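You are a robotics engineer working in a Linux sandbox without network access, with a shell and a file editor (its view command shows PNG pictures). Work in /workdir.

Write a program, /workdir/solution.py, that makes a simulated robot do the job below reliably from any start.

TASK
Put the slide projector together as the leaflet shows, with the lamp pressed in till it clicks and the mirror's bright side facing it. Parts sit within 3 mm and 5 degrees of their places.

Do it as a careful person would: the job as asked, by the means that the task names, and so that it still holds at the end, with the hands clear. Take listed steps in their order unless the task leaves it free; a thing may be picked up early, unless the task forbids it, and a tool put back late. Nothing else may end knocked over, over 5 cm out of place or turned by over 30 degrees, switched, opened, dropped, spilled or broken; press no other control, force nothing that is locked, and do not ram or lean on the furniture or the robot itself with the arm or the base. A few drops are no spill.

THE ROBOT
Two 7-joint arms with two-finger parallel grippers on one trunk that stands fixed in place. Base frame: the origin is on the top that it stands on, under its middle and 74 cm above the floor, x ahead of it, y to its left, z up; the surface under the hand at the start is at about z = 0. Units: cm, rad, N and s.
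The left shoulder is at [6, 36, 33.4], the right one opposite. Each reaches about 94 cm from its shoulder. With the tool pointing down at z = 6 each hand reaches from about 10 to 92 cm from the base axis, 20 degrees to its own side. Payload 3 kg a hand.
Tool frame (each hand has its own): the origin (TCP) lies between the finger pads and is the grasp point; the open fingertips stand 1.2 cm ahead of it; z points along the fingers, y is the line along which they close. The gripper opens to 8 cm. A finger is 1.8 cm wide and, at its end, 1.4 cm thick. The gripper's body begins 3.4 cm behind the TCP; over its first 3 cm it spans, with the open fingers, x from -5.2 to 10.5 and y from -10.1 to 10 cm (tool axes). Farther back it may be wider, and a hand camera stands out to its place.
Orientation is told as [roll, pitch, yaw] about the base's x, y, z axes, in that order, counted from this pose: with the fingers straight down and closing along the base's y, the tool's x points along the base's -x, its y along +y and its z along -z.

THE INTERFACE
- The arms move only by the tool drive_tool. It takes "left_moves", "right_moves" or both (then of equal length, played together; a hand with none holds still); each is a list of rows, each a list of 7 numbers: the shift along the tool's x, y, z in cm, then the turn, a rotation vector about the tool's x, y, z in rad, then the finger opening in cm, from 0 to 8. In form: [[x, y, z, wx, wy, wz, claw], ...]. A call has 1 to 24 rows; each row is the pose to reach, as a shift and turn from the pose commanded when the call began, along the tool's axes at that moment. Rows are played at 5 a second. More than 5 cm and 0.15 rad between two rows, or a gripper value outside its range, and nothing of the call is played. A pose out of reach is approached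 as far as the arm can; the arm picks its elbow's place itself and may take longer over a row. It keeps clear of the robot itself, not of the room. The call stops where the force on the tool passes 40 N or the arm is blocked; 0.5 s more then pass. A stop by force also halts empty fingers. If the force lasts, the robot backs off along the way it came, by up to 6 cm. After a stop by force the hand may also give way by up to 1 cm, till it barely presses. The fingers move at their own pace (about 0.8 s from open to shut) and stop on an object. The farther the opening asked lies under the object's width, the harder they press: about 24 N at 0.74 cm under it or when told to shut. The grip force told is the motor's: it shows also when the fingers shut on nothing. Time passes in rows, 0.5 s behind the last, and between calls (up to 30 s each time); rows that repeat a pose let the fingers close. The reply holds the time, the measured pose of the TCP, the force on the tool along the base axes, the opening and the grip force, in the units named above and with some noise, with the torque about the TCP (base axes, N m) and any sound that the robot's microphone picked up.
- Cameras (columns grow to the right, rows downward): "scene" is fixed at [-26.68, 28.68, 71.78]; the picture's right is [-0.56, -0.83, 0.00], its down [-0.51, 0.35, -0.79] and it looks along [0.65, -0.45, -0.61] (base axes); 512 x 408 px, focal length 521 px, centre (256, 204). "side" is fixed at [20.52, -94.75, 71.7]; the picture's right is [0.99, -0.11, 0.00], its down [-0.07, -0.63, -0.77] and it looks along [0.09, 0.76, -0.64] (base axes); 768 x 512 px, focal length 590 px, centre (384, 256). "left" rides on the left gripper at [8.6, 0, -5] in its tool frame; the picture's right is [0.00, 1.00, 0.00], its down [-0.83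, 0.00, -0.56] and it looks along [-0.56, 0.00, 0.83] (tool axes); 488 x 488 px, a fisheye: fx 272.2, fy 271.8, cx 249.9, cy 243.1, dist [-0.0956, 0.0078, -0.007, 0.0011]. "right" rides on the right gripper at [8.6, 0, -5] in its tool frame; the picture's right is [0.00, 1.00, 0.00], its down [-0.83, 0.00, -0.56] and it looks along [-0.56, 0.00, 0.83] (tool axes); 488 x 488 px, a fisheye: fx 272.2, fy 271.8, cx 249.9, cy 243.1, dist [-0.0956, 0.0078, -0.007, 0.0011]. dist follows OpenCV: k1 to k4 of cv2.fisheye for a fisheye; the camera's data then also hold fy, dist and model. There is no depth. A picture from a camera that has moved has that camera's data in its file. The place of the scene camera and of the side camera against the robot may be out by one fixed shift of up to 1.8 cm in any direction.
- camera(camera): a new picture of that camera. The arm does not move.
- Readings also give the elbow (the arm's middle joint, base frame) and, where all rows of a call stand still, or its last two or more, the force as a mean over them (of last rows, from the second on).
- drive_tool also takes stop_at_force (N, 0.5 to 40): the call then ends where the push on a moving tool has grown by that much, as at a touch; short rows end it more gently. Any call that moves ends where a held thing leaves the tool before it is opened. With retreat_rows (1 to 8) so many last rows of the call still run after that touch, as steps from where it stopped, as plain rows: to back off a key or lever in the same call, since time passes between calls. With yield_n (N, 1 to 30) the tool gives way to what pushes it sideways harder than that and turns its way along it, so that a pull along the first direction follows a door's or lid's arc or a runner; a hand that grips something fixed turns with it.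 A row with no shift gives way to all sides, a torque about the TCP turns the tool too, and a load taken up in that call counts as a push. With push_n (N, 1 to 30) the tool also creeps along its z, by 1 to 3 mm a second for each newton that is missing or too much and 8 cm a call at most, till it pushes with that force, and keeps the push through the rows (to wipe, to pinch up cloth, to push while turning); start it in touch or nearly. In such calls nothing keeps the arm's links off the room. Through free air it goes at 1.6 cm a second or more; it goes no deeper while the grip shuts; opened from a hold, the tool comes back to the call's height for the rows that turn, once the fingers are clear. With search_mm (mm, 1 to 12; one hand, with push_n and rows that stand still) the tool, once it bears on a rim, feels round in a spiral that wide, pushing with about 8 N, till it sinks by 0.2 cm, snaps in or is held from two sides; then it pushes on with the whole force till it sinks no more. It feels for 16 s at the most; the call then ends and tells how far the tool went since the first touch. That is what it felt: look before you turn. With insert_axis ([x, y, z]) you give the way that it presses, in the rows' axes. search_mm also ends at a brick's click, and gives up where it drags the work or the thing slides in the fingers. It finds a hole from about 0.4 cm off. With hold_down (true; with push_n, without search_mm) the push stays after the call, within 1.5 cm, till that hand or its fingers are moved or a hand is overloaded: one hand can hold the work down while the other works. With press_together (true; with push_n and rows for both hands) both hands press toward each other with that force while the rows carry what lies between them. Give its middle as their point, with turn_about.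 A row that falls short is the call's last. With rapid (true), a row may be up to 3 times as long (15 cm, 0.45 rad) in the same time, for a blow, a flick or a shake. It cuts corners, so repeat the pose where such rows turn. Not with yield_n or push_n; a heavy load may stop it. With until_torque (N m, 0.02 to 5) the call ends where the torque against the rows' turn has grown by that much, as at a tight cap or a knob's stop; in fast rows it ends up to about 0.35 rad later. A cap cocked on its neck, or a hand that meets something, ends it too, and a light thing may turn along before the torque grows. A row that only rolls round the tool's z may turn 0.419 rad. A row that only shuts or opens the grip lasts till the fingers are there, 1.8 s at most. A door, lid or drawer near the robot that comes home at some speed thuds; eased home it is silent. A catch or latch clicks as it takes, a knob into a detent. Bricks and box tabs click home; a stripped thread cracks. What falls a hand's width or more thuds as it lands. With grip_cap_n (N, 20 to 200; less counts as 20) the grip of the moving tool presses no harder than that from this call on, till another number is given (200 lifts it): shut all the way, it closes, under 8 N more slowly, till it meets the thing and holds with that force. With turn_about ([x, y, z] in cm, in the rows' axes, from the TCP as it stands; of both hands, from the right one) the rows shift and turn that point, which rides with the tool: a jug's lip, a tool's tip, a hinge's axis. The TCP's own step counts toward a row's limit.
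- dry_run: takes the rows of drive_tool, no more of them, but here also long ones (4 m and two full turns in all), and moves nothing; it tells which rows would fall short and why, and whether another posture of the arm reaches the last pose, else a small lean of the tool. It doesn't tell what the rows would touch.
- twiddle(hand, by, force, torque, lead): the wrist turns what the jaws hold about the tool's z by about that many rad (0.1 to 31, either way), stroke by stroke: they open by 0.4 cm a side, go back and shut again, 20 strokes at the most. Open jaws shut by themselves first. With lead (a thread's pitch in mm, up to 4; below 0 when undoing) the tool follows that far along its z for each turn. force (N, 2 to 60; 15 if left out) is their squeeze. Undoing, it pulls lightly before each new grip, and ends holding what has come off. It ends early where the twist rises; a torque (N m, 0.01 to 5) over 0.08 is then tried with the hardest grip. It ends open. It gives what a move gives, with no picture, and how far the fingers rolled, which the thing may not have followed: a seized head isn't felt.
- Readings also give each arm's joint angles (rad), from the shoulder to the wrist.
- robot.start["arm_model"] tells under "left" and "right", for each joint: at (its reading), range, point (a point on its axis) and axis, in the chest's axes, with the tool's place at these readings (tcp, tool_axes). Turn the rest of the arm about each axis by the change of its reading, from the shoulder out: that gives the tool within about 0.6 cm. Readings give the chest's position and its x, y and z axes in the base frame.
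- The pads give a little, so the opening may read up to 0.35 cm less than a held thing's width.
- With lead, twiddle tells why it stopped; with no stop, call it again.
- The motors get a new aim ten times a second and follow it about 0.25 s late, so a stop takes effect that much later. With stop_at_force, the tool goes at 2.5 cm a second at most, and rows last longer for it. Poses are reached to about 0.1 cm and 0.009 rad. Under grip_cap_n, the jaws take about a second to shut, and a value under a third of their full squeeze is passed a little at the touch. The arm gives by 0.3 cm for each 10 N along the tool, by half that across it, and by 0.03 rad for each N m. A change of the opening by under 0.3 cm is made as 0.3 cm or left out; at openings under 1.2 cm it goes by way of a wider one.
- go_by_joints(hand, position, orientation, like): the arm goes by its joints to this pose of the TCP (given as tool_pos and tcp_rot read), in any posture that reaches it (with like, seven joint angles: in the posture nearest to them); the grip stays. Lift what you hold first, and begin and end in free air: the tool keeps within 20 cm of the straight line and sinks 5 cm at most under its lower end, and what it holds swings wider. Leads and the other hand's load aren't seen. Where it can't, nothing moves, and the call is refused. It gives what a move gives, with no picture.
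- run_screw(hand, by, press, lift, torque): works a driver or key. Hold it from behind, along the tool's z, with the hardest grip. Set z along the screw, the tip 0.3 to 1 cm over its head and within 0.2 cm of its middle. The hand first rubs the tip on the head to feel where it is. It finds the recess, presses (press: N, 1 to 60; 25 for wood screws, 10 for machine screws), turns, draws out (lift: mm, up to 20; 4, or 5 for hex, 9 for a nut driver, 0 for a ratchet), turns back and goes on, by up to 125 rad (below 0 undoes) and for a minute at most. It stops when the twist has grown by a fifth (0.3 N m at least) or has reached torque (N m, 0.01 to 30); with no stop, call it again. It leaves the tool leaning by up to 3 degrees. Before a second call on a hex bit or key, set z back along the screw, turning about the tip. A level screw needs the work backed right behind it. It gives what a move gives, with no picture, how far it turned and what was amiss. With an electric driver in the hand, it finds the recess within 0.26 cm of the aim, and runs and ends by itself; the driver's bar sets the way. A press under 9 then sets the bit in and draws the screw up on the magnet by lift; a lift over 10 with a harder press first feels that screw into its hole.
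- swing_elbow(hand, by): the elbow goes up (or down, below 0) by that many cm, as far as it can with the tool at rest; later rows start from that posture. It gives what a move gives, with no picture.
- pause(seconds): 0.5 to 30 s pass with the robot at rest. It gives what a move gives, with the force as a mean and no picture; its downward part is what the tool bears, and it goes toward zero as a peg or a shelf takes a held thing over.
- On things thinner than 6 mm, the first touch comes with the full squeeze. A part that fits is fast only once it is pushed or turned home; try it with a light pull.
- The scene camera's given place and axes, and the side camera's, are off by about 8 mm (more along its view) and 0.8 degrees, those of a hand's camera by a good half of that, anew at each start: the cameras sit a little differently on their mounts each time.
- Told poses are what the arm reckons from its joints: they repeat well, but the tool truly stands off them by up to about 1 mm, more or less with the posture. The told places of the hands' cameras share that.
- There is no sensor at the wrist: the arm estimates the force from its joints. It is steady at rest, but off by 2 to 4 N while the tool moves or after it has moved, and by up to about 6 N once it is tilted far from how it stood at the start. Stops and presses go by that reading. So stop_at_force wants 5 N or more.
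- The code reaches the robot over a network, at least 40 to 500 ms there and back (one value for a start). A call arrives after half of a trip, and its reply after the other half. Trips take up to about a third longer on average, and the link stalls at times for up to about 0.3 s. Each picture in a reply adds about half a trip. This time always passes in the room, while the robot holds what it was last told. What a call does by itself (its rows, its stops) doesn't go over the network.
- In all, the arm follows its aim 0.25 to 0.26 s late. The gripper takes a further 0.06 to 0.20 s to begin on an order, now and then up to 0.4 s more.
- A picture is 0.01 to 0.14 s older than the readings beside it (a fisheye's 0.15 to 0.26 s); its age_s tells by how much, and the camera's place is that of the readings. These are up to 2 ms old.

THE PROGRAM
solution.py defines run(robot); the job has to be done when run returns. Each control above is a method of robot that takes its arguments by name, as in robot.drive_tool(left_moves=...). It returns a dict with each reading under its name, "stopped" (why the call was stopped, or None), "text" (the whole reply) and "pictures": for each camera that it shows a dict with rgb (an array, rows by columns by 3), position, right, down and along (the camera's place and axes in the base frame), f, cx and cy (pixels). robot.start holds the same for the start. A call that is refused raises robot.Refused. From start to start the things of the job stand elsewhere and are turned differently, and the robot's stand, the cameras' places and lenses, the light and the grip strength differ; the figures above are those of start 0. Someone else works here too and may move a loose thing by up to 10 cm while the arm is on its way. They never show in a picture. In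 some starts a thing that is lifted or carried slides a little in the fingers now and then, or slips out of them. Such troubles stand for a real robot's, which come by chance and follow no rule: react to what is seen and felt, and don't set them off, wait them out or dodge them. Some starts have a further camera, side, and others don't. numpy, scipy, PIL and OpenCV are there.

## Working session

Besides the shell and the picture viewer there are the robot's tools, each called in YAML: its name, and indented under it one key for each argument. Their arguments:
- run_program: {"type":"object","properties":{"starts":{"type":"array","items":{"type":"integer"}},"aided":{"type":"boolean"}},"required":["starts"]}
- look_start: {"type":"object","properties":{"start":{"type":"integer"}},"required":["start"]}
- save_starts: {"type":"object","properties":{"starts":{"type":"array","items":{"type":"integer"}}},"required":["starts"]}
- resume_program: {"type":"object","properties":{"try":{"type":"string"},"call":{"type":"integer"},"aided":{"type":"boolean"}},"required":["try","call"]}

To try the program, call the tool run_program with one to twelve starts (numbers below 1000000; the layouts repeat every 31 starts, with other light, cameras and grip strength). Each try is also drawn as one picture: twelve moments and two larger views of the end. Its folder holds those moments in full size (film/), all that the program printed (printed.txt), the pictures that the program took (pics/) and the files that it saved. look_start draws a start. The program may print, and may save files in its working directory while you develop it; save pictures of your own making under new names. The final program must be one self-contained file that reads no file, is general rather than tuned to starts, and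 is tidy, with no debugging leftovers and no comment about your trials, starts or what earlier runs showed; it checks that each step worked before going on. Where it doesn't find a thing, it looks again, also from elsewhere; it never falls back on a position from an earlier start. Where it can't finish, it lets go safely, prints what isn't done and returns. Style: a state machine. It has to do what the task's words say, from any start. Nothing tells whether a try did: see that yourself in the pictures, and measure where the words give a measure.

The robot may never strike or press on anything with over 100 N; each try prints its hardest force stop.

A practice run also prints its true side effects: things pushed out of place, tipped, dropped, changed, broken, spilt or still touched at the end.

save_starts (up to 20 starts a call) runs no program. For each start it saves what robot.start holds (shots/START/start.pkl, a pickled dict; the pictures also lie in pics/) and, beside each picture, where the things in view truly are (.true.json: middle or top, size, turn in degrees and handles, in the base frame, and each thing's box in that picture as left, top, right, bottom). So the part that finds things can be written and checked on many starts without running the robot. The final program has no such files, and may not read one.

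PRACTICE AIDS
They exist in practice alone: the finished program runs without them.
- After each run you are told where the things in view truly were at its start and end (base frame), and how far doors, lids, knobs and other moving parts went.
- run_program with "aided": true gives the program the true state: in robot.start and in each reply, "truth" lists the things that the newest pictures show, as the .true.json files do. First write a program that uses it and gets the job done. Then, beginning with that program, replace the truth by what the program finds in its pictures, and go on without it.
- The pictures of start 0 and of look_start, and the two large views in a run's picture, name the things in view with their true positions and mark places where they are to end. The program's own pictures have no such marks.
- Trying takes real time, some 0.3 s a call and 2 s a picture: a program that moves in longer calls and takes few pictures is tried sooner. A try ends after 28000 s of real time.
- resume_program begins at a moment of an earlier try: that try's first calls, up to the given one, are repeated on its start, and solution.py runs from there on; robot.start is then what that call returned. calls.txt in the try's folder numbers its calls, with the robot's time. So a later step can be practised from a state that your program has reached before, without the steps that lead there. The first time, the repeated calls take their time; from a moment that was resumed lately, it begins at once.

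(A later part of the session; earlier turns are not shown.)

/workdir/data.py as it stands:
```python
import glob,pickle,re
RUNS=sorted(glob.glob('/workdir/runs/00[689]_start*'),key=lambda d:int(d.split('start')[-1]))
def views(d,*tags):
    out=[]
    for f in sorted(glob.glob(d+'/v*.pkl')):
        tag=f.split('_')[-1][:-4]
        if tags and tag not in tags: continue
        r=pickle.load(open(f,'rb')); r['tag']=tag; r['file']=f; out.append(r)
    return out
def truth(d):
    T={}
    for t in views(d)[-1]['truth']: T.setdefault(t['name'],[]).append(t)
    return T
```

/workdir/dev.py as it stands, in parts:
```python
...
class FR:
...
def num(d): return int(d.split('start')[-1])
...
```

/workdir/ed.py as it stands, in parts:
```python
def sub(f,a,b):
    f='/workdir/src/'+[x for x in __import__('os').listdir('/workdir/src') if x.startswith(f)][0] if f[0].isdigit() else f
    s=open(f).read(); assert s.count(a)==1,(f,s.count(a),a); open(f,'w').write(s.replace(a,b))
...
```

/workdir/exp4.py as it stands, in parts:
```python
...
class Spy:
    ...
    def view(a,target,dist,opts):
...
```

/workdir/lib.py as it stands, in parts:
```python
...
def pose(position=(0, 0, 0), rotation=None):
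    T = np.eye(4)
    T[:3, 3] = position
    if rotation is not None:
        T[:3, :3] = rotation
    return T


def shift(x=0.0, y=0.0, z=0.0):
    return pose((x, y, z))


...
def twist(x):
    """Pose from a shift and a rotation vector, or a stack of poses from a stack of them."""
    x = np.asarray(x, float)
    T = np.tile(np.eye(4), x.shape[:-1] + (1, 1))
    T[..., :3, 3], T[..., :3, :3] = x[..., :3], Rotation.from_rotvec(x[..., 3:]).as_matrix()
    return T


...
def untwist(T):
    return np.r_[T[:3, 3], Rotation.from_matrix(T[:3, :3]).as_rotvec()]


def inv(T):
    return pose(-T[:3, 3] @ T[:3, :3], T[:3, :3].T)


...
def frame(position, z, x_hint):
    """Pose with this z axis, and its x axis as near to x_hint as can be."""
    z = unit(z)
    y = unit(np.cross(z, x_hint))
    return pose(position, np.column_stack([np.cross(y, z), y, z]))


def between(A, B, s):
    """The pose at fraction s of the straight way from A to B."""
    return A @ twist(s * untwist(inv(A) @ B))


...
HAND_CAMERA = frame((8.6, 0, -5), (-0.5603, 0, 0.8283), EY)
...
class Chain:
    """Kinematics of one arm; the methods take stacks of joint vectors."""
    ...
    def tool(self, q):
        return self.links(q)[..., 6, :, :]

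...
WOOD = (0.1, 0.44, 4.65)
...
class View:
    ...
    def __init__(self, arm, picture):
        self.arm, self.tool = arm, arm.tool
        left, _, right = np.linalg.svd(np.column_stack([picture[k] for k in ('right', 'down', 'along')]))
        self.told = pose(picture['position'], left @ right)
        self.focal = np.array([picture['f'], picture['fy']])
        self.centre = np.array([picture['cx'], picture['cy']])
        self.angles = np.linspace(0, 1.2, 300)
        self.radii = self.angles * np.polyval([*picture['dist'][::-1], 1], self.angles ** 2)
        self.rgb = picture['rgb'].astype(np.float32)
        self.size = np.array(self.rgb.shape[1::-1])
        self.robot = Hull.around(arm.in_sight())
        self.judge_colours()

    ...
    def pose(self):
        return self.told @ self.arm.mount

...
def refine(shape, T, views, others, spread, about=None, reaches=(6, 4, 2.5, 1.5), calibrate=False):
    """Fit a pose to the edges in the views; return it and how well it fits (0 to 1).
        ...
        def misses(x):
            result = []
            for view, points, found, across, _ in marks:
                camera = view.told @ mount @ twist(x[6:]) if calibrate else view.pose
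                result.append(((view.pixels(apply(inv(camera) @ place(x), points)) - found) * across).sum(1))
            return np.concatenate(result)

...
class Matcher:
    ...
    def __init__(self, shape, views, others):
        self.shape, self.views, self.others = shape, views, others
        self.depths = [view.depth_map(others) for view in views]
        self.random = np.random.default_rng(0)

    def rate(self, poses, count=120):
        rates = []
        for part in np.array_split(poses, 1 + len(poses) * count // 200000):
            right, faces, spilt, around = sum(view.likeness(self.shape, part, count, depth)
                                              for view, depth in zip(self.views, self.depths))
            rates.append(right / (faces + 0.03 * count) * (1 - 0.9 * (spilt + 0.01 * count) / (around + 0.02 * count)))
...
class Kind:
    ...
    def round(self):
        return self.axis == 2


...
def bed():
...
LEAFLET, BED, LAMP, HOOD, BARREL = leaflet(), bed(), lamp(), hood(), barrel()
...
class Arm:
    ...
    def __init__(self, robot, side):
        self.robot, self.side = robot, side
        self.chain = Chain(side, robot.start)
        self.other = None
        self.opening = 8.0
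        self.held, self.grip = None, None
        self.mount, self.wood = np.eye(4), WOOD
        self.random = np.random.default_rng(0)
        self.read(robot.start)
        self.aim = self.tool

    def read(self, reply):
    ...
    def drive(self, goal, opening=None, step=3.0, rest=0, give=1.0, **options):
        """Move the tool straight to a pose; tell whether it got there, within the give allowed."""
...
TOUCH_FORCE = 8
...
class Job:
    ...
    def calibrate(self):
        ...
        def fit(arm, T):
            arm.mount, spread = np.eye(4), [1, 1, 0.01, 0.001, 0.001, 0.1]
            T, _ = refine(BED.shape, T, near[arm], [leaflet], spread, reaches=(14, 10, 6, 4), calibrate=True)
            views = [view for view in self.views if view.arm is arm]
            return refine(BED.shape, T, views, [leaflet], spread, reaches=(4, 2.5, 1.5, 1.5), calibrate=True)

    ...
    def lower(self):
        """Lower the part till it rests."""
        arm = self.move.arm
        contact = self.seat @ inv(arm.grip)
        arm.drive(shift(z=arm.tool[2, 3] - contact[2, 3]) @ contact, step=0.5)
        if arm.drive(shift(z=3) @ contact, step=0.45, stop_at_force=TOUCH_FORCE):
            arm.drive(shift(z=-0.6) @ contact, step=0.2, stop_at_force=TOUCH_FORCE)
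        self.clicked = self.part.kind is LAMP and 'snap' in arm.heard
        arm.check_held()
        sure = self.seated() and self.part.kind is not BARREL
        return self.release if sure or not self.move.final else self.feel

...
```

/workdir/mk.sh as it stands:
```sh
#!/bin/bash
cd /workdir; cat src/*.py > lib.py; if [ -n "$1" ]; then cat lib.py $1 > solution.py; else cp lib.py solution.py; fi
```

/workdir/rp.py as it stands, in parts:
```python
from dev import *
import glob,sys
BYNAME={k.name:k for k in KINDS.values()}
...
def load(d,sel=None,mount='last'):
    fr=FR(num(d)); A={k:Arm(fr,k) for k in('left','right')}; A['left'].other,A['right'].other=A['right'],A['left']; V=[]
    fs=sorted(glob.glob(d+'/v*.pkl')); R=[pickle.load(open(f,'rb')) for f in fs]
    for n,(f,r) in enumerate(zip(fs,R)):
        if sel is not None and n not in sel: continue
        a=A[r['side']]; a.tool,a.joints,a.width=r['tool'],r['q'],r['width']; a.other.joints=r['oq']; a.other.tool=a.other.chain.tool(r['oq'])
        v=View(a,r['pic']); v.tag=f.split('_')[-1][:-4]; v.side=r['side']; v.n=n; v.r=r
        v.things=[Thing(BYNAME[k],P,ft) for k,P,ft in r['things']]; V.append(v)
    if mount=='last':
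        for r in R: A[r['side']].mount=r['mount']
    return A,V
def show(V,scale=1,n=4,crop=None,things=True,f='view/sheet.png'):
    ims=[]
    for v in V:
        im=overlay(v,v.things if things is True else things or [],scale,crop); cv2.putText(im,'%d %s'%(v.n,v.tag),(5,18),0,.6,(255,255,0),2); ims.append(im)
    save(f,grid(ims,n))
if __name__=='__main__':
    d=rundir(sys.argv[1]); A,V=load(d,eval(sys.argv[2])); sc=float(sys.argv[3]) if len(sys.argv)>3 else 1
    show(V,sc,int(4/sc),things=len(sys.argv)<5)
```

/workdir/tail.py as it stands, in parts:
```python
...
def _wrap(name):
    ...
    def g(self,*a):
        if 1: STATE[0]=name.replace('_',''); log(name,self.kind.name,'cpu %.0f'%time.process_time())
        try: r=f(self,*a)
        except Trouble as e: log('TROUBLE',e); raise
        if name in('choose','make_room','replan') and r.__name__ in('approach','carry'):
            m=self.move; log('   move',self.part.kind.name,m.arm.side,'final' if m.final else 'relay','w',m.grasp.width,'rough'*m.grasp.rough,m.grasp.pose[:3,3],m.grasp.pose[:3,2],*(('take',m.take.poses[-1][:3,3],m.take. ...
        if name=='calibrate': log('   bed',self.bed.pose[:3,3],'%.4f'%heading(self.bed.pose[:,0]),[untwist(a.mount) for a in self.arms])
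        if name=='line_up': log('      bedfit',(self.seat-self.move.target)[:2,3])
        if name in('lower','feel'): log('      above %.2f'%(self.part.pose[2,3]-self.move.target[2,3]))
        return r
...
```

View /workdir/view/sheet.png

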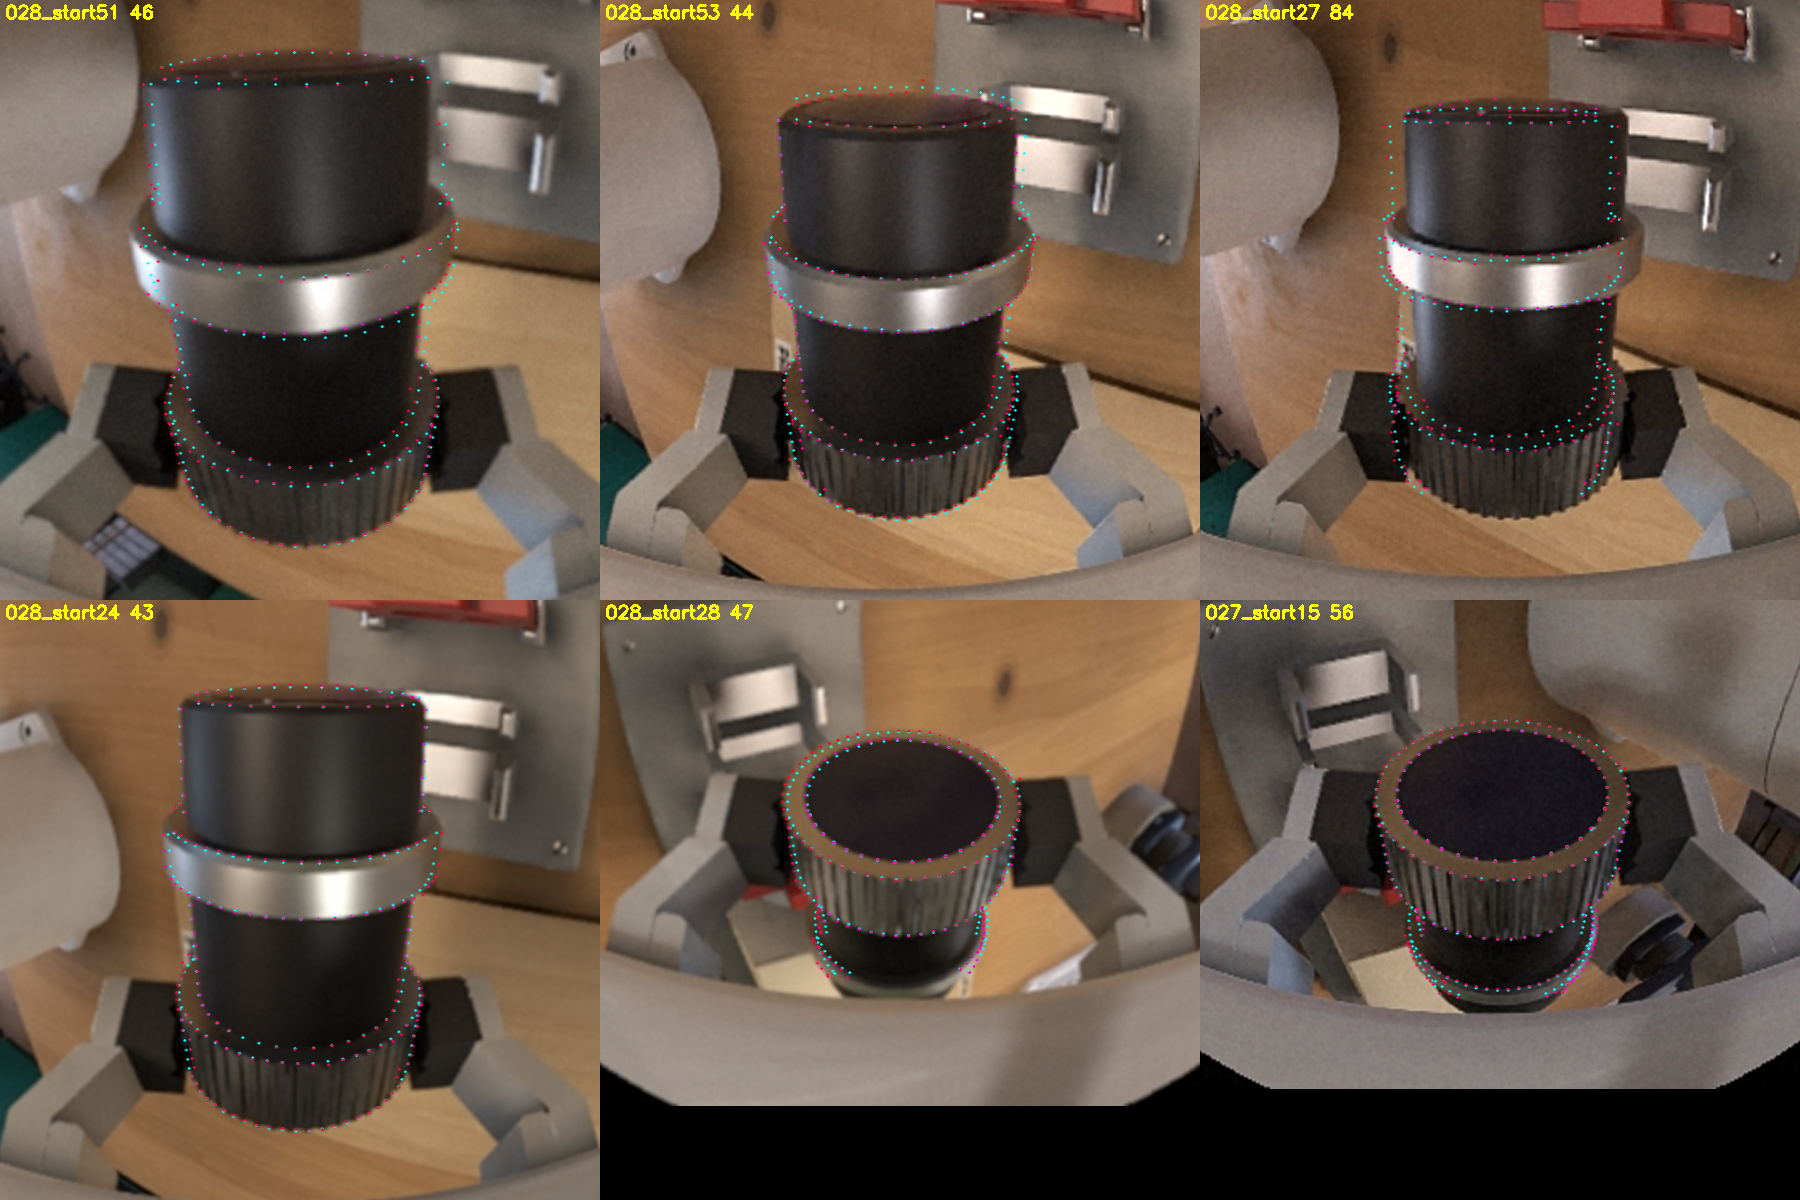

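```bash
cd /workdir; cat > e12.py <<'E'
import sys,glob,pickle,numpy as np
from lib import *
np.set_printoptions(precision=3,suppress=True,linewidth=200)
for d in sorted(glob.glob('/workdir/runs/028*')):
    E={'left':[],'right':[]}
    for f in sorted(glob.glob(d+'/v*.pkl')):
        r=pickle.load(open(f,'rb')); p=r['pic']
        l,_,rr=np.linalg.svd(np.column_stack([p[k] for k in('right','down','along')])); told=pose(p['position'],l@rr)
        E[r['side']].append(untwist(inv(r['tool']@HAND_CAMERA)@told)); 
        if d.endswith('27') and 82<=int(f.split('/')[-1][1:4])<=87: print(f[-20:],E[r['side']][-1],r['grip'] is not None and (untwist(r['grip'])[:3],r['grip'][:3,2]),r['width'])
        m=r['mount']; E[r['side']+'m']=untwist(m)
    for s in('left','right'): e=np.array(E[s]); print(d[-7:],s,np.median(e,0),'max dev',np.abs(e-np.median(e,0)).max(0),'mount',E[s+'m'])
E
OMP_NUM_THREADS=1 python e12.py
```

```text
start24 left [ 0.029  0.019 -0.112 -0.003  0.001  0.001] max dev [0.042 0.042 0.04  0.003 0.003 0.002] mount [ 0.563 -0.126  0.288  0.006 -0.005 -0.003]
start24 right [-0.016 -0.006 -0.025 -0.003 -0.001 -0.   ] max dev [0.137 0.142 0.089 0.002 0.003 0.002] mount [-0.387  0.223 -0.064 -0.     0.007 -0.001]
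start25 left [ 0.019  0.056 -0.097 -0.002 -0.     0.001] max dev [0.065 0.055 0.032 0.002 0.002 0.001] mount [ 0.064 -0.117  0.894  0.006  0.001  0.004]
start25 right [ 0.033 -0.056 -0.039 -0.003  0.     0.001] max dev [0.187 0.143 0.136 0.002 0.003 0.002] mount [ 0.099 -0.091 -0.45  -0.002  0.004 -0.002]
start26 left [-0.003  0.017 -0.102 -0.002  0.    -0.001] max dev [0.051 0.041 0.027 0.002 0.002 0.002] mount [ 0.153 -0.506 -0.619 -0.002  0.004 -0.006]
start26 right [ 0.062  0.063  0.236 -0.002  0.    -0.001] max dev [0.151 0.145 0.127 0.001 0.002 0.001] mount [ 0.272  0.04  -1.467 -0.003 -0.002  0.006]
27/v082_approach.pkl [-0.094  0.017  0.009 -0.004  0.001 -0.001] (array([ 0.569, -0.115,  1.687]), array([ 0.587, -0.068,  0.807])) 6.22
7/v083_checkgrip.pkl [-0.108 -0.023  0.017 -0.003  0.    -0.   ] (array([2.309, 0.   , 1.293]), array([-0.966,  0.   , -0.259])) 4.28
7/v084_checkgrip.pkl [ 0.148 -0.101 -0.093 -0.002  0.001 -0.001] (array([2.382, 0.01 , 1.252]), array([-0.962, -0.007, -0.273])) 4.28
tart27/v085_feel.pkl [ 0.163 -0.094 -0.117 -0.002  0.    -0.001] (array([2.35 , 0.039, 1.307]), array([-0.958, -0.011, -0.286])) 4.28
7/v086_checkgrip.pkl [ 0.16  -0.084 -0.111 -0.002  0.    -0.001] (array([2.35 , 0.039, 1.307]), array([-0.958, -0.011, -0.286])) 4.28
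tart27/v087_feel.pkl [ 0.155 -0.069 -0.108 -0.001  0.001 -0.001] (array([2.35 , 0.039, 1.307]), array([-0.958, -0.011, -0.286])) 4.28
start27 left [-0.015  0.018 -0.132 -0.002  0.    -0.   ] max dev [0.088 0.049 0.058 0.002 0.002 0.001] mount [-0.114 -0.125 -0.422 -0.001  0.004  0.   ]
start27 right [ 0.114 -0.084 -0.051 -0.002  0.001  0.   ] max dev [0.272 0.201 0.154 0.002 0.002 0.002] mount [ 0.061  0.684 -0.794  0.     0.002  0.009]
start28 left [ 0.001  0.012 -0.118 -0.002  0.001  0.001] max dev [0.051 0.063 0.103 0.003 0.003 0.003] mount [ 0.088 -0.172  0.039  0.001  0.    -0.014]
start28 right [-0.1   -0.016 -0.043 -0.003 -0.001  0.   ] max dev [0.215 0.162 0.091 0.003 0.004 0.003] mount [ 0.062  0.006 -0.187 -0.006 -0.003 -0.003]
start29 left [-0.001  0.062 -0.091 -0.002 -0.001  0.001] max dev [0.051 0.076 0.079 0.002 0.002 0.001] mount [-0.179  0.075  0.011  0.     0.009 -0.   ]
start29 right [ 0.1    0.061 -0.005 -0.002 -0.     0.001] max dev [0.143 0.185 0.072 0.001 0.001 0.002] mount [-0.085  0.384  0.007  0.001  0.002  0.003]
start51 left [-0.006  0.065 -0.09  -0.002 -0.001  0.002] max dev [0.04  0.115 0.05  0.001 0.002 0.002] mount [ 0.227 -0.115 -0.09  -0.005  0.005 -0.001]
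start51 right [-0.041 -0.075 -0.013 -0.002 -0.001  0.001] max dev [0.172 0.186 0.086 0.002 0.002 0.002] mount [0.376 0.001 1.237 0.006 0.    0.   ]
start53 left [ 0.025  0.07  -0.106 -0.003  0.001 -0.001] max dev [0.106 0.072 0.038 0.002 0.002 0.001] mount [-0.341 -0.297 -0.053 -0.003  0.003 -0.005]
start53 right [-0.083 -0.042 -0.022 -0.003  0.001 -0.001] max dev [0.248 0.162 0.15  0.002 0.002 0.002] mount [-0.199  0.076 -0.242  0.004  0.002  0.002]
```

```bash
cd /workdir; cat > e13.py <<'E'
import sys,glob,pickle,numpy as np
from lib import *
from dev import FR,num
np.set_printoptions(precision=3,suppress=True,linewidth=200)
for d in sorted(glob.glob('/workdir/runs/028*')):
    R=[pickle.load(open(f,'rb')) for f in sorted(glob.glob(d+'/v*.pkl'))]
    for s in('left','right'):
        A=[];y=[];fk=[];fk2=[]; ch=Chain(s,FR(num(d)).start)
        for r in R:
            if r['side']!=s: continue
            T=r['tool']; p=np.array(r['pic']['position'])
            A.append(np.hstack([T[:3,:3],np.eye(3)])); y.append(p-(T@HAND_CAMERA)[:3,3]); K=ch.tool(r['q']); fk.append(K[:3,3]-T[:3,3]); fk2.append(p-(K@HAND_CAMERA)[:3,3])
        A=np.vstack(A); y=np.concatenate(y); x=np.linalg.lstsq(A,y,rcond=None)[0]
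        y2=np.concatenate(fk2); x2=np.linalg.lstsq(A,y2,rcond=None)[0]
        print(d[-7:],s[0],'tool',x[:3],'world',x[3:],'res %.3f'%np.std(y-A@x),'| FK-tool',np.mean(fk,0),np.std(fk,0),'res2 %.3f'%np.std(y2-A@x2))
print({k:v for k,v in R[0]['pic'].items() if k!='rgb'})
E
OMP_NUM_THREADS=1 python e13.py
```

```text
start24 l tool [ 0.023  0.008 -0.043] world [0.028 0.014 0.062] res 0.016 | FK-tool [ 0.007  0.005 -0.011] [0.037 0.036 0.036] res2 0.034
start24 r tool [ 0.021 -0.004 -0.038] world [ 0.013 -0.121 -0.02 ] res 0.016 | FK-tool [-0.004  0.005 -0.013] [0.047 0.039 0.031] res2 0.035
start25 l tool [-0.016 -0.015  0.064] world [0.043 0.013 0.177] res 0.017 | FK-tool [-0.017 -0.019  0.012] [0.041 0.035 0.035] res2 0.033
start25 r tool [ 0.018  0.007 -0.042] world [-0.114 -0.069 -0.013] res 0.016 | FK-tool [-0.002 -0.007  0.026] [0.031 0.036 0.034] res2 0.029
start26 l tool [ 0.023 -0.004 -0.031] world [-0.009  0.017  0.066] res 0.015 | FK-tool [ 0.019 -0.011  0.001] [0.039 0.039 0.04 ] res2 0.036
start26 r tool [-0.137 -0.     0.176] world [ 0.107  0.017 -0.014] res 0.016 | FK-tool [ 0.016 -0.     0.013] [0.042 0.029 0.043] res2 0.034
start27 l tool [ 0.021 -0.003 -0.037] world [-0.02   0.037  0.087] res 0.015 | FK-tool [ 0.017 -0.007 -0.003] [0.041 0.041 0.044] res2 0.038
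start27 r tool [ 0.129 -0.003  0.018] world [ 0.163 -0.    -0.033] res 0.016 | FK-tool [ 0.005 -0.011 -0.01 ] [0.036 0.037 0.034] res2 0.033
start28 l tool [ 0.031 -0.007 -0.051] world [0.002 0.023 0.052] res 0.017 | FK-tool [ 0.012  0.004 -0.012] [0.038 0.05  0.035] res2 0.033
start28 r tool [ 0.02  -0.005 -0.049] world [ 0.113 -0.039 -0.022] res 0.016 | FK-tool [-0.006  0.004  0.001] [0.036 0.029 0.031] res2 0.030
start29 l tool [ 0.013 -0.008 -0.04 ] world [ 0.007 -0.024  0.073] res 0.017 | FK-tool [0.039 0.001 0.011] [0.037 0.037 0.037] res2 0.031
start29 r tool [ 0.015  0.006 -0.023] world [-0.096  0.082  0.001] res 0.018 | FK-tool [0.021 0.012 0.013] [0.038 0.025 0.022] res2 0.028
start51 l tool [ 0.02   0.    -0.054] world [-0.003 -0.037  0.057] res 0.014 | FK-tool [ 0.013 -0.003 -0.026] [0.038 0.039 0.052] res2 0.039
start51 r tool [ 0.019 -0.002 -0.06 ] world [-0.103  0.082 -0.028] res 0.016 | FK-tool [ 0.006 -0.017 -0.018] [0.038 0.033 0.025] res2 0.030
start53 l tool [ 0.014 -0.003 -0.045] world [ 0.031 -0.023  0.083] res 0.014 | FK-tool [-0.005  0.004 -0.002] [0.036 0.043 0.038] res2 0.032
start53 r tool [ 0.022  0.001 -0.05 ] world [-0.154 -0.058 -0.026] res 0.015 | FK-tool [0.001 0.    0.001] [0.039 0.032 0.035] res2 0.032
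{'position': array([48.37, 17.91, 41.38]), 'right': array([-0.001,  1.   ,  0.004]), 'down': array([ 0.988,  0.001, -0.152]), 'along': array([-0.152,  0.003, -0.988]), 'f': 272.2, 'cx': 249.9, 'cy': 243.1, 'fy': 271.8, 'dist': array([-0.096,  0.008, -0.007,  0.001]), 'model': 'fisheye', 'age_s': 0.184}
```

```bash
cd /workdir; cat > e14.py <<'E'
from rp import *
import sys
def calib(A,V,mode):
    out={}
    things=V[-1].things; leaflet=[t for t in things if t.kind is LEAFLET][0]; bed=[t for t in things if t.kind is BED][0]
    for s,arm in A.items():
        vs=[v for v in V[:10] if v.side==s]; near=[v for v in vs if v.tag=='calibrate']
        for v in vs:
            if not hasattr(v,'told0'): v.told0=v.told
            v.told=v.told0 if mode==0 else v.tool@HAND_CAMERA if mode==1 else pose((v.tool@HAND_CAMERA)[:3,3],v.told0[:3,:3])
        arm.mount=np.eye(4); spread=[1,1,0.01,0.001,0.001,0.1]
        T,_=refine(BED.shape,bed.pose,near,[leaflet],spread,reaches=(14,10,6,4),calibrate=True)
        T,q=refine(BED.shape,T,vs,[leaflet],spread,reaches=(4,2.5,1.5,1.5),calibrate=True)
        out[s]=(T,q,arm.mount)
    return out
if __name__=='__main__':
    res={0:[],1:[],2:[]}
    for d in sorted(sum([glob.glob('/workdir/runs/%s*'%r) for r in sys.argv[1:]],[])):
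        A,V=load(d,list(range(11)))
        if V[10].tag!='approach': continue
        t=[t for v in V for t in v.r['truth'] if t['name'].endswith('bed')][0]['centre']; t=np.array([round((t[0]-3.66)/5)*5+3.66,round(t[1]/5)*5])
        s=d[-7:]
        for mode in res:
            o=calib(A,V,mode); e=np.r_[o['left'][0][:2,3]-t,o['right'][0][:2,3]-t]; res[mode].append(np.r_[e,e[:2]-e[2:],o['left'][1],o['right'][1]]); s+=' '+str(e.round(2))
        print(s,flush=True)
    for m in res: print(m,np.mean(res[m],0),np.std(res[m],0))
E
OMP_NUM_THREADS=1 python e14.py 028 > o0.txt & OMP_NUM_THREADS=1 python e14.py 027 > o1.txt; wait; cat o0.txt o1.txt
```

```text
start24 [ 0.05 -0.11  0.06 -0.14] [-0.03 -0.06  0.02  0.01] [ 0.01 -0.12  0.05 -0.02]
start25 [ 0.06 -0.02 -0.05 -0.07] [ 0.05 -0.02  0.06 -0.06] [ 0.02  0.    0.05 -0.01]
start26 [-0.06  0.09  0.13 -0.01] [-0.03  0.05  0.01 -0.05] [-0.05  0.06  0.01 -0.02]
start27 [ 0.01  0.02  0.18 -0.02] [ 0.01 -0.03  0.01 -0.04] [ 0.02 -0.01  0.03 -0.03]
start28 [-0.    0.06  0.08 -0.04] [-0.07  0.01 -0.06 -0.02] [-0.01  0.04 -0.01  0.  ]
start29 [-0.03 -0.11  0.01  0.14] [-0.02 -0.09  0.13  0.06] [-0.04 -0.08  0.11  0.06]
start51 [ 0.04 -0.06 -0.11  0.1 ] [ 0.08 -0.04 -0.02 -0.03] [ 0.08 -0.01 -0.01  0.02]
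start53 [ 0.12 -0.03 -0.11 -0.06] [ 0.05  0.01  0.01 -0.01] [ 0.09  0.01  0.05 -0.01]
0 [ 0.022 -0.022  0.025 -0.012 -0.003 -0.01   0.466  0.46 ] [0.053 0.069 0.101 0.086 0.143 0.119 0.026 0.017]
1 [ 0.005 -0.022  0.019 -0.016 -0.015 -0.005  0.467  0.46 ] [0.048 0.042 0.051 0.036 0.067 0.071 0.024 0.017]
2 [ 0.014 -0.014  0.034 -0.001 -0.02  -0.013  0.467  0.46 ] [0.046 0.057 0.038 0.027 0.066 0.071 0.025 0.017]
start12 [ 0.11  0.02  0.06 -0.12] [ 0.08 -0.03  0.02 -0.01] [0.09 0.01 0.05 0.01]
start15 [-0.03  0.04  0.19  0.01] [-0.03 -0.01  0.04 -0.02] [0.01 0.01 0.05 0.02]
start17 [ 0.04  0.03  0.16 -0.05] [0.   0.   0.05 0.04] [ 0.03 -0.01  0.06  0.03]
start18 [ 0.05 -0.1  -0.16 -0.07] [ 0.02 -0.05  0.    0.04] [ 0.01 -0.07 -0.01  0.03]
start20 [ 0.01 -0.    0.11  0.08] [ 0.05 -0.02  0.01  0.05] [ 0.04 -0.    0.01  0.05]
start21 [ 0.06 -0.01  0.17 -0.03] [ 0.03 -0.05 -0.02  0.01] [ 0.07 -0.04  0.03  0.04]
start22 [ 0.04 -0.04 -0.05  0.12] [ 0.02  0.06 -0.04 -0.02] [ 0.04  0.01 -0.03 -0.06]
start23 [ 0.02 -0.01 -0.03 -0.13] [ 0.02 -0.01  0.02  0.01] [-0.   -0.02  0.   -0.02]
0 [ 0.038 -0.008  0.056 -0.025 -0.017  0.016  0.46   0.463] [0.039 0.04  0.117 0.081 0.132 0.093 0.016 0.01 ]
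1 [ 0.026 -0.012  0.01   0.012  0.017 -0.025  0.459  0.462] [0.028 0.034 0.027 0.026 0.045 0.05  0.016 0.01 ]
2 [ 0.036 -0.015  0.02   0.011  0.017 -0.025  0.459  0.463] [0.03  0.028 0.031 0.035 0.036 0.051 0.015 0.01 ]
```

```bash
cd /workdir; sed -n '288,315p' runs/028_start51/calls.txt | cut -c1-260; python - <<'E'
import pickle,numpy as np
from lib import *
np.set_printoptions(precision=3,suppress=True,linewidth=200)
for n in ('046_checkgrip','047_feel','048_checkgrip','049_feel','050_checkgrip','051_feel'):
    r=pickle.load(open(f'/workdir/runs/028_start51/v{n}.pkl','rb')); B=[P for k,P,_ in r['things'] if k=='bed'][0]
    print(n,r['tool'][:3,3],'contact',(B@shift(11.85,0,5.4))[:3,3]-r['tool'][:3,:3]@r['grip'][:3,3])
E
```

```text
288 489.2 s drive_tool
289 489.3 s camera
290 493.2 s go_by_joints
291 494.0 s drive_tool
292 494.3 s camera
293 496.2 s drive_tool
294 499.9 s drive_tool
295 503.5 s drive_tool
296 504.3 s drive_tool
297 504.4 s camera
298 506.5 s drive_tool
299 509.3 s drive_tool
300 510.1 s drive_tool
301 510.2 s camera
302 512.0 s drive_tool
303 516.0 s drive_tool
304 519.6 s drive_tool
305 520.4 s drive_tool
306 520.4 s camera
307 522.7 s drive_tool
308 525.6 s drive_tool
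309 526.4 s drive_tool
310 526.5 s camera
311 528.3 s drive_tool
312 532.3 s drive_tool
313 535.7 s drive_tool
314 536.5 s drive_tool
315 536.6 s camera
046_checkgrip [ 34.01 -39.46  15.77] contact [ 33.955 -39.465   6.059]
047_feel [ 33.99 -39.41   6.45] contact [ 34.04  -39.548   6.02 ]
048_checkgrip [ 33.95 -39.47  16.51] contact [ 34.035 -39.549   6.019]
049_feel [ 33.96 -39.41   6.49] contact [ 34.044 -39.543   6.038]
050_checkgrip [ 33.94 -39.49  16.5 ] contact [ 34.037 -39.544   6.039]
051_feel [ 33.99 -39.81   6.87] contact [ 34.028 -39.552   6.009]
```

```bash
cd /workdir; rm -rf src_old4; cp -r src src_old4; cat ed.py; python - <<'E'
from ed import *
sub('20',"""        left, _, right = np.linalg.svd(np.column_stack([picture[k] for k in ('right', 'down', 'along')]))
        self.told = pose(picture['position'], left @ right)
""","")
sub('20',"return self.told @ self.arm.mount","return self.tool @ self.arm.mount")
sub('20',"camera = view.told @ mount @ twist(x[6:])","camera = view.tool @ mount @ twist(x[6:])")
sub('30',"""        self.mount, self.wood = np.eye(4), WOOD
        self.random = np.random.default_rng(0)
        self.read(robot.start)
        self.aim = self.tool
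""","""        self.random = np.random.default_rng(0)
        self.read(robot.start)
        self.aim = self.tool
        camera = robot.start['pictures'][side]
        self.told_mount = inv(self.tool) @ frame(camera['position'], camera['along'], camera['right'])
        self.mount, self.wood = self.told_mount, WOOD
""")
sub('40',"arm.mount, spread = np.eye(4), [1,","arm.mount, spread = arm.told_mount, [1,")
sub('40',"""        if arm.drive(shift(z=3) @ contact, step=0.45, stop_at_force=TOUCH_FORCE):
            arm.drive(shift(z=-0.6) @ contact, step=0.2, stop_at_force=TOUCH_FORCE)
""","""        for height, step in ((4, 0.45), (2.9, 0.25), (-0.6, 0.2)):
            if not arm.drive(shift(z=height) @ contact, step=step, stop_at_force=TOUCH_FORCE):
                break
            arm.aim = arm.tool  # the next stretch then makes up for what the arm lags behind
""")
sub('tail.py',"[untwist(a.mount) for a in self.arms]","[untwist(inv(a.told_mount)@a.mount) for a in self.arms]")
E
./mk.sh tail.py
cat > recal.py <<'E'
# re-calibrate old runs for tool-based camera poses -> runs/*/cal.pkl
from rp import *
for d in sorted(sum([glob.glob('/workdir/runs/%s*'%r) for r in sys.argv[1:]],[])):
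    A,V=load(d,list(range(11)),mount=None)
    if len(V)<11 or V[10].tag!='approach': print('skip',d); continue
    things=V[-1].things; leaflet=[t for t in things if t.kind is LEAFLET][0]; bed=[t for t in things if t.kind is BED][0]; out={}
    for s,arm in A.items():
        vs=[v for v in V[:10] if v.side==s]; near=[v for v in vs if v.tag=='calibrate']
        arm.mount=HAND_CAMERA; spread=[1,1,0.01,0.001,0.001,0.1]
        T,_=refine(BED.shape,bed.pose,near,[leaflet],spread,reaches=(14,10,6,4),calibrate=True)
        T,q=refine(BED.shape,T,vs,[leaflet],spread,reaches=(4,2.5,1.5,1.5),calibrate=True)
        out[s]=arm.mount; out['bed'+s]=T
    out['bed']=between(out['bedleft'],out['bedright'],.5); pickle.dump(out,open(d+'/cal.pkl','wb'))
E
python - <<'E'
from ed import *
sub('/workdir/rp.py',"""    if mount=='last':
        for r in R: A[r['side']].mount=r['mount']
""","""    if mount=='last':
        for r in R: A[r['side']].mount=r['mount']
        if os.path.exists(d+'/cal.pkl'):
            c=pickle.load(open(d+'/cal.pkl','rb'))
            for s in A: A[s].mount=c[s]
            for v in V:
                B=[t.pose for t in v.things if t.kind is BED]
                for t in v.things:
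                    if t.kind is BED or t.fitted: t.pose=c['bed']@inv(B[0])@t.pose
""")
sub('/workdir/rp.py',"import glob,sys","import glob,sys,os")
E
OMP_NUM_THREADS=1 python recal.py 028 026 021 & OMP_NUM_THREADS=1 python recal.py 027 020 ; wait; ls runs/*/cal.pkl | wc -l
```

```text
def sub(f,a,b):
    f='/workdir/src/'+[x for x in __import__('os').listdir('/workdir/src') if x.startswith(f)][0] if f[0].isdigit() else f
    s=open(f).read(); assert s.count(a)==1,(f,s.count(a),a); open(f,'w').write(s.replace(a,b))
def span(f,a,b,new):
    f='/workdir/src/'+[x for x in __import__('os').listdir('/workdir/src') if x.startswith(f)][0] if f[0].isdigit() else f
    s=open(f).read(); assert s.count(a)==1,(f,s.count(a),a); i=s.index(a); j=s.index(b,i+1) if b else len(s); open(f,'w').write(s[:i]+new+s[j:])
30
```

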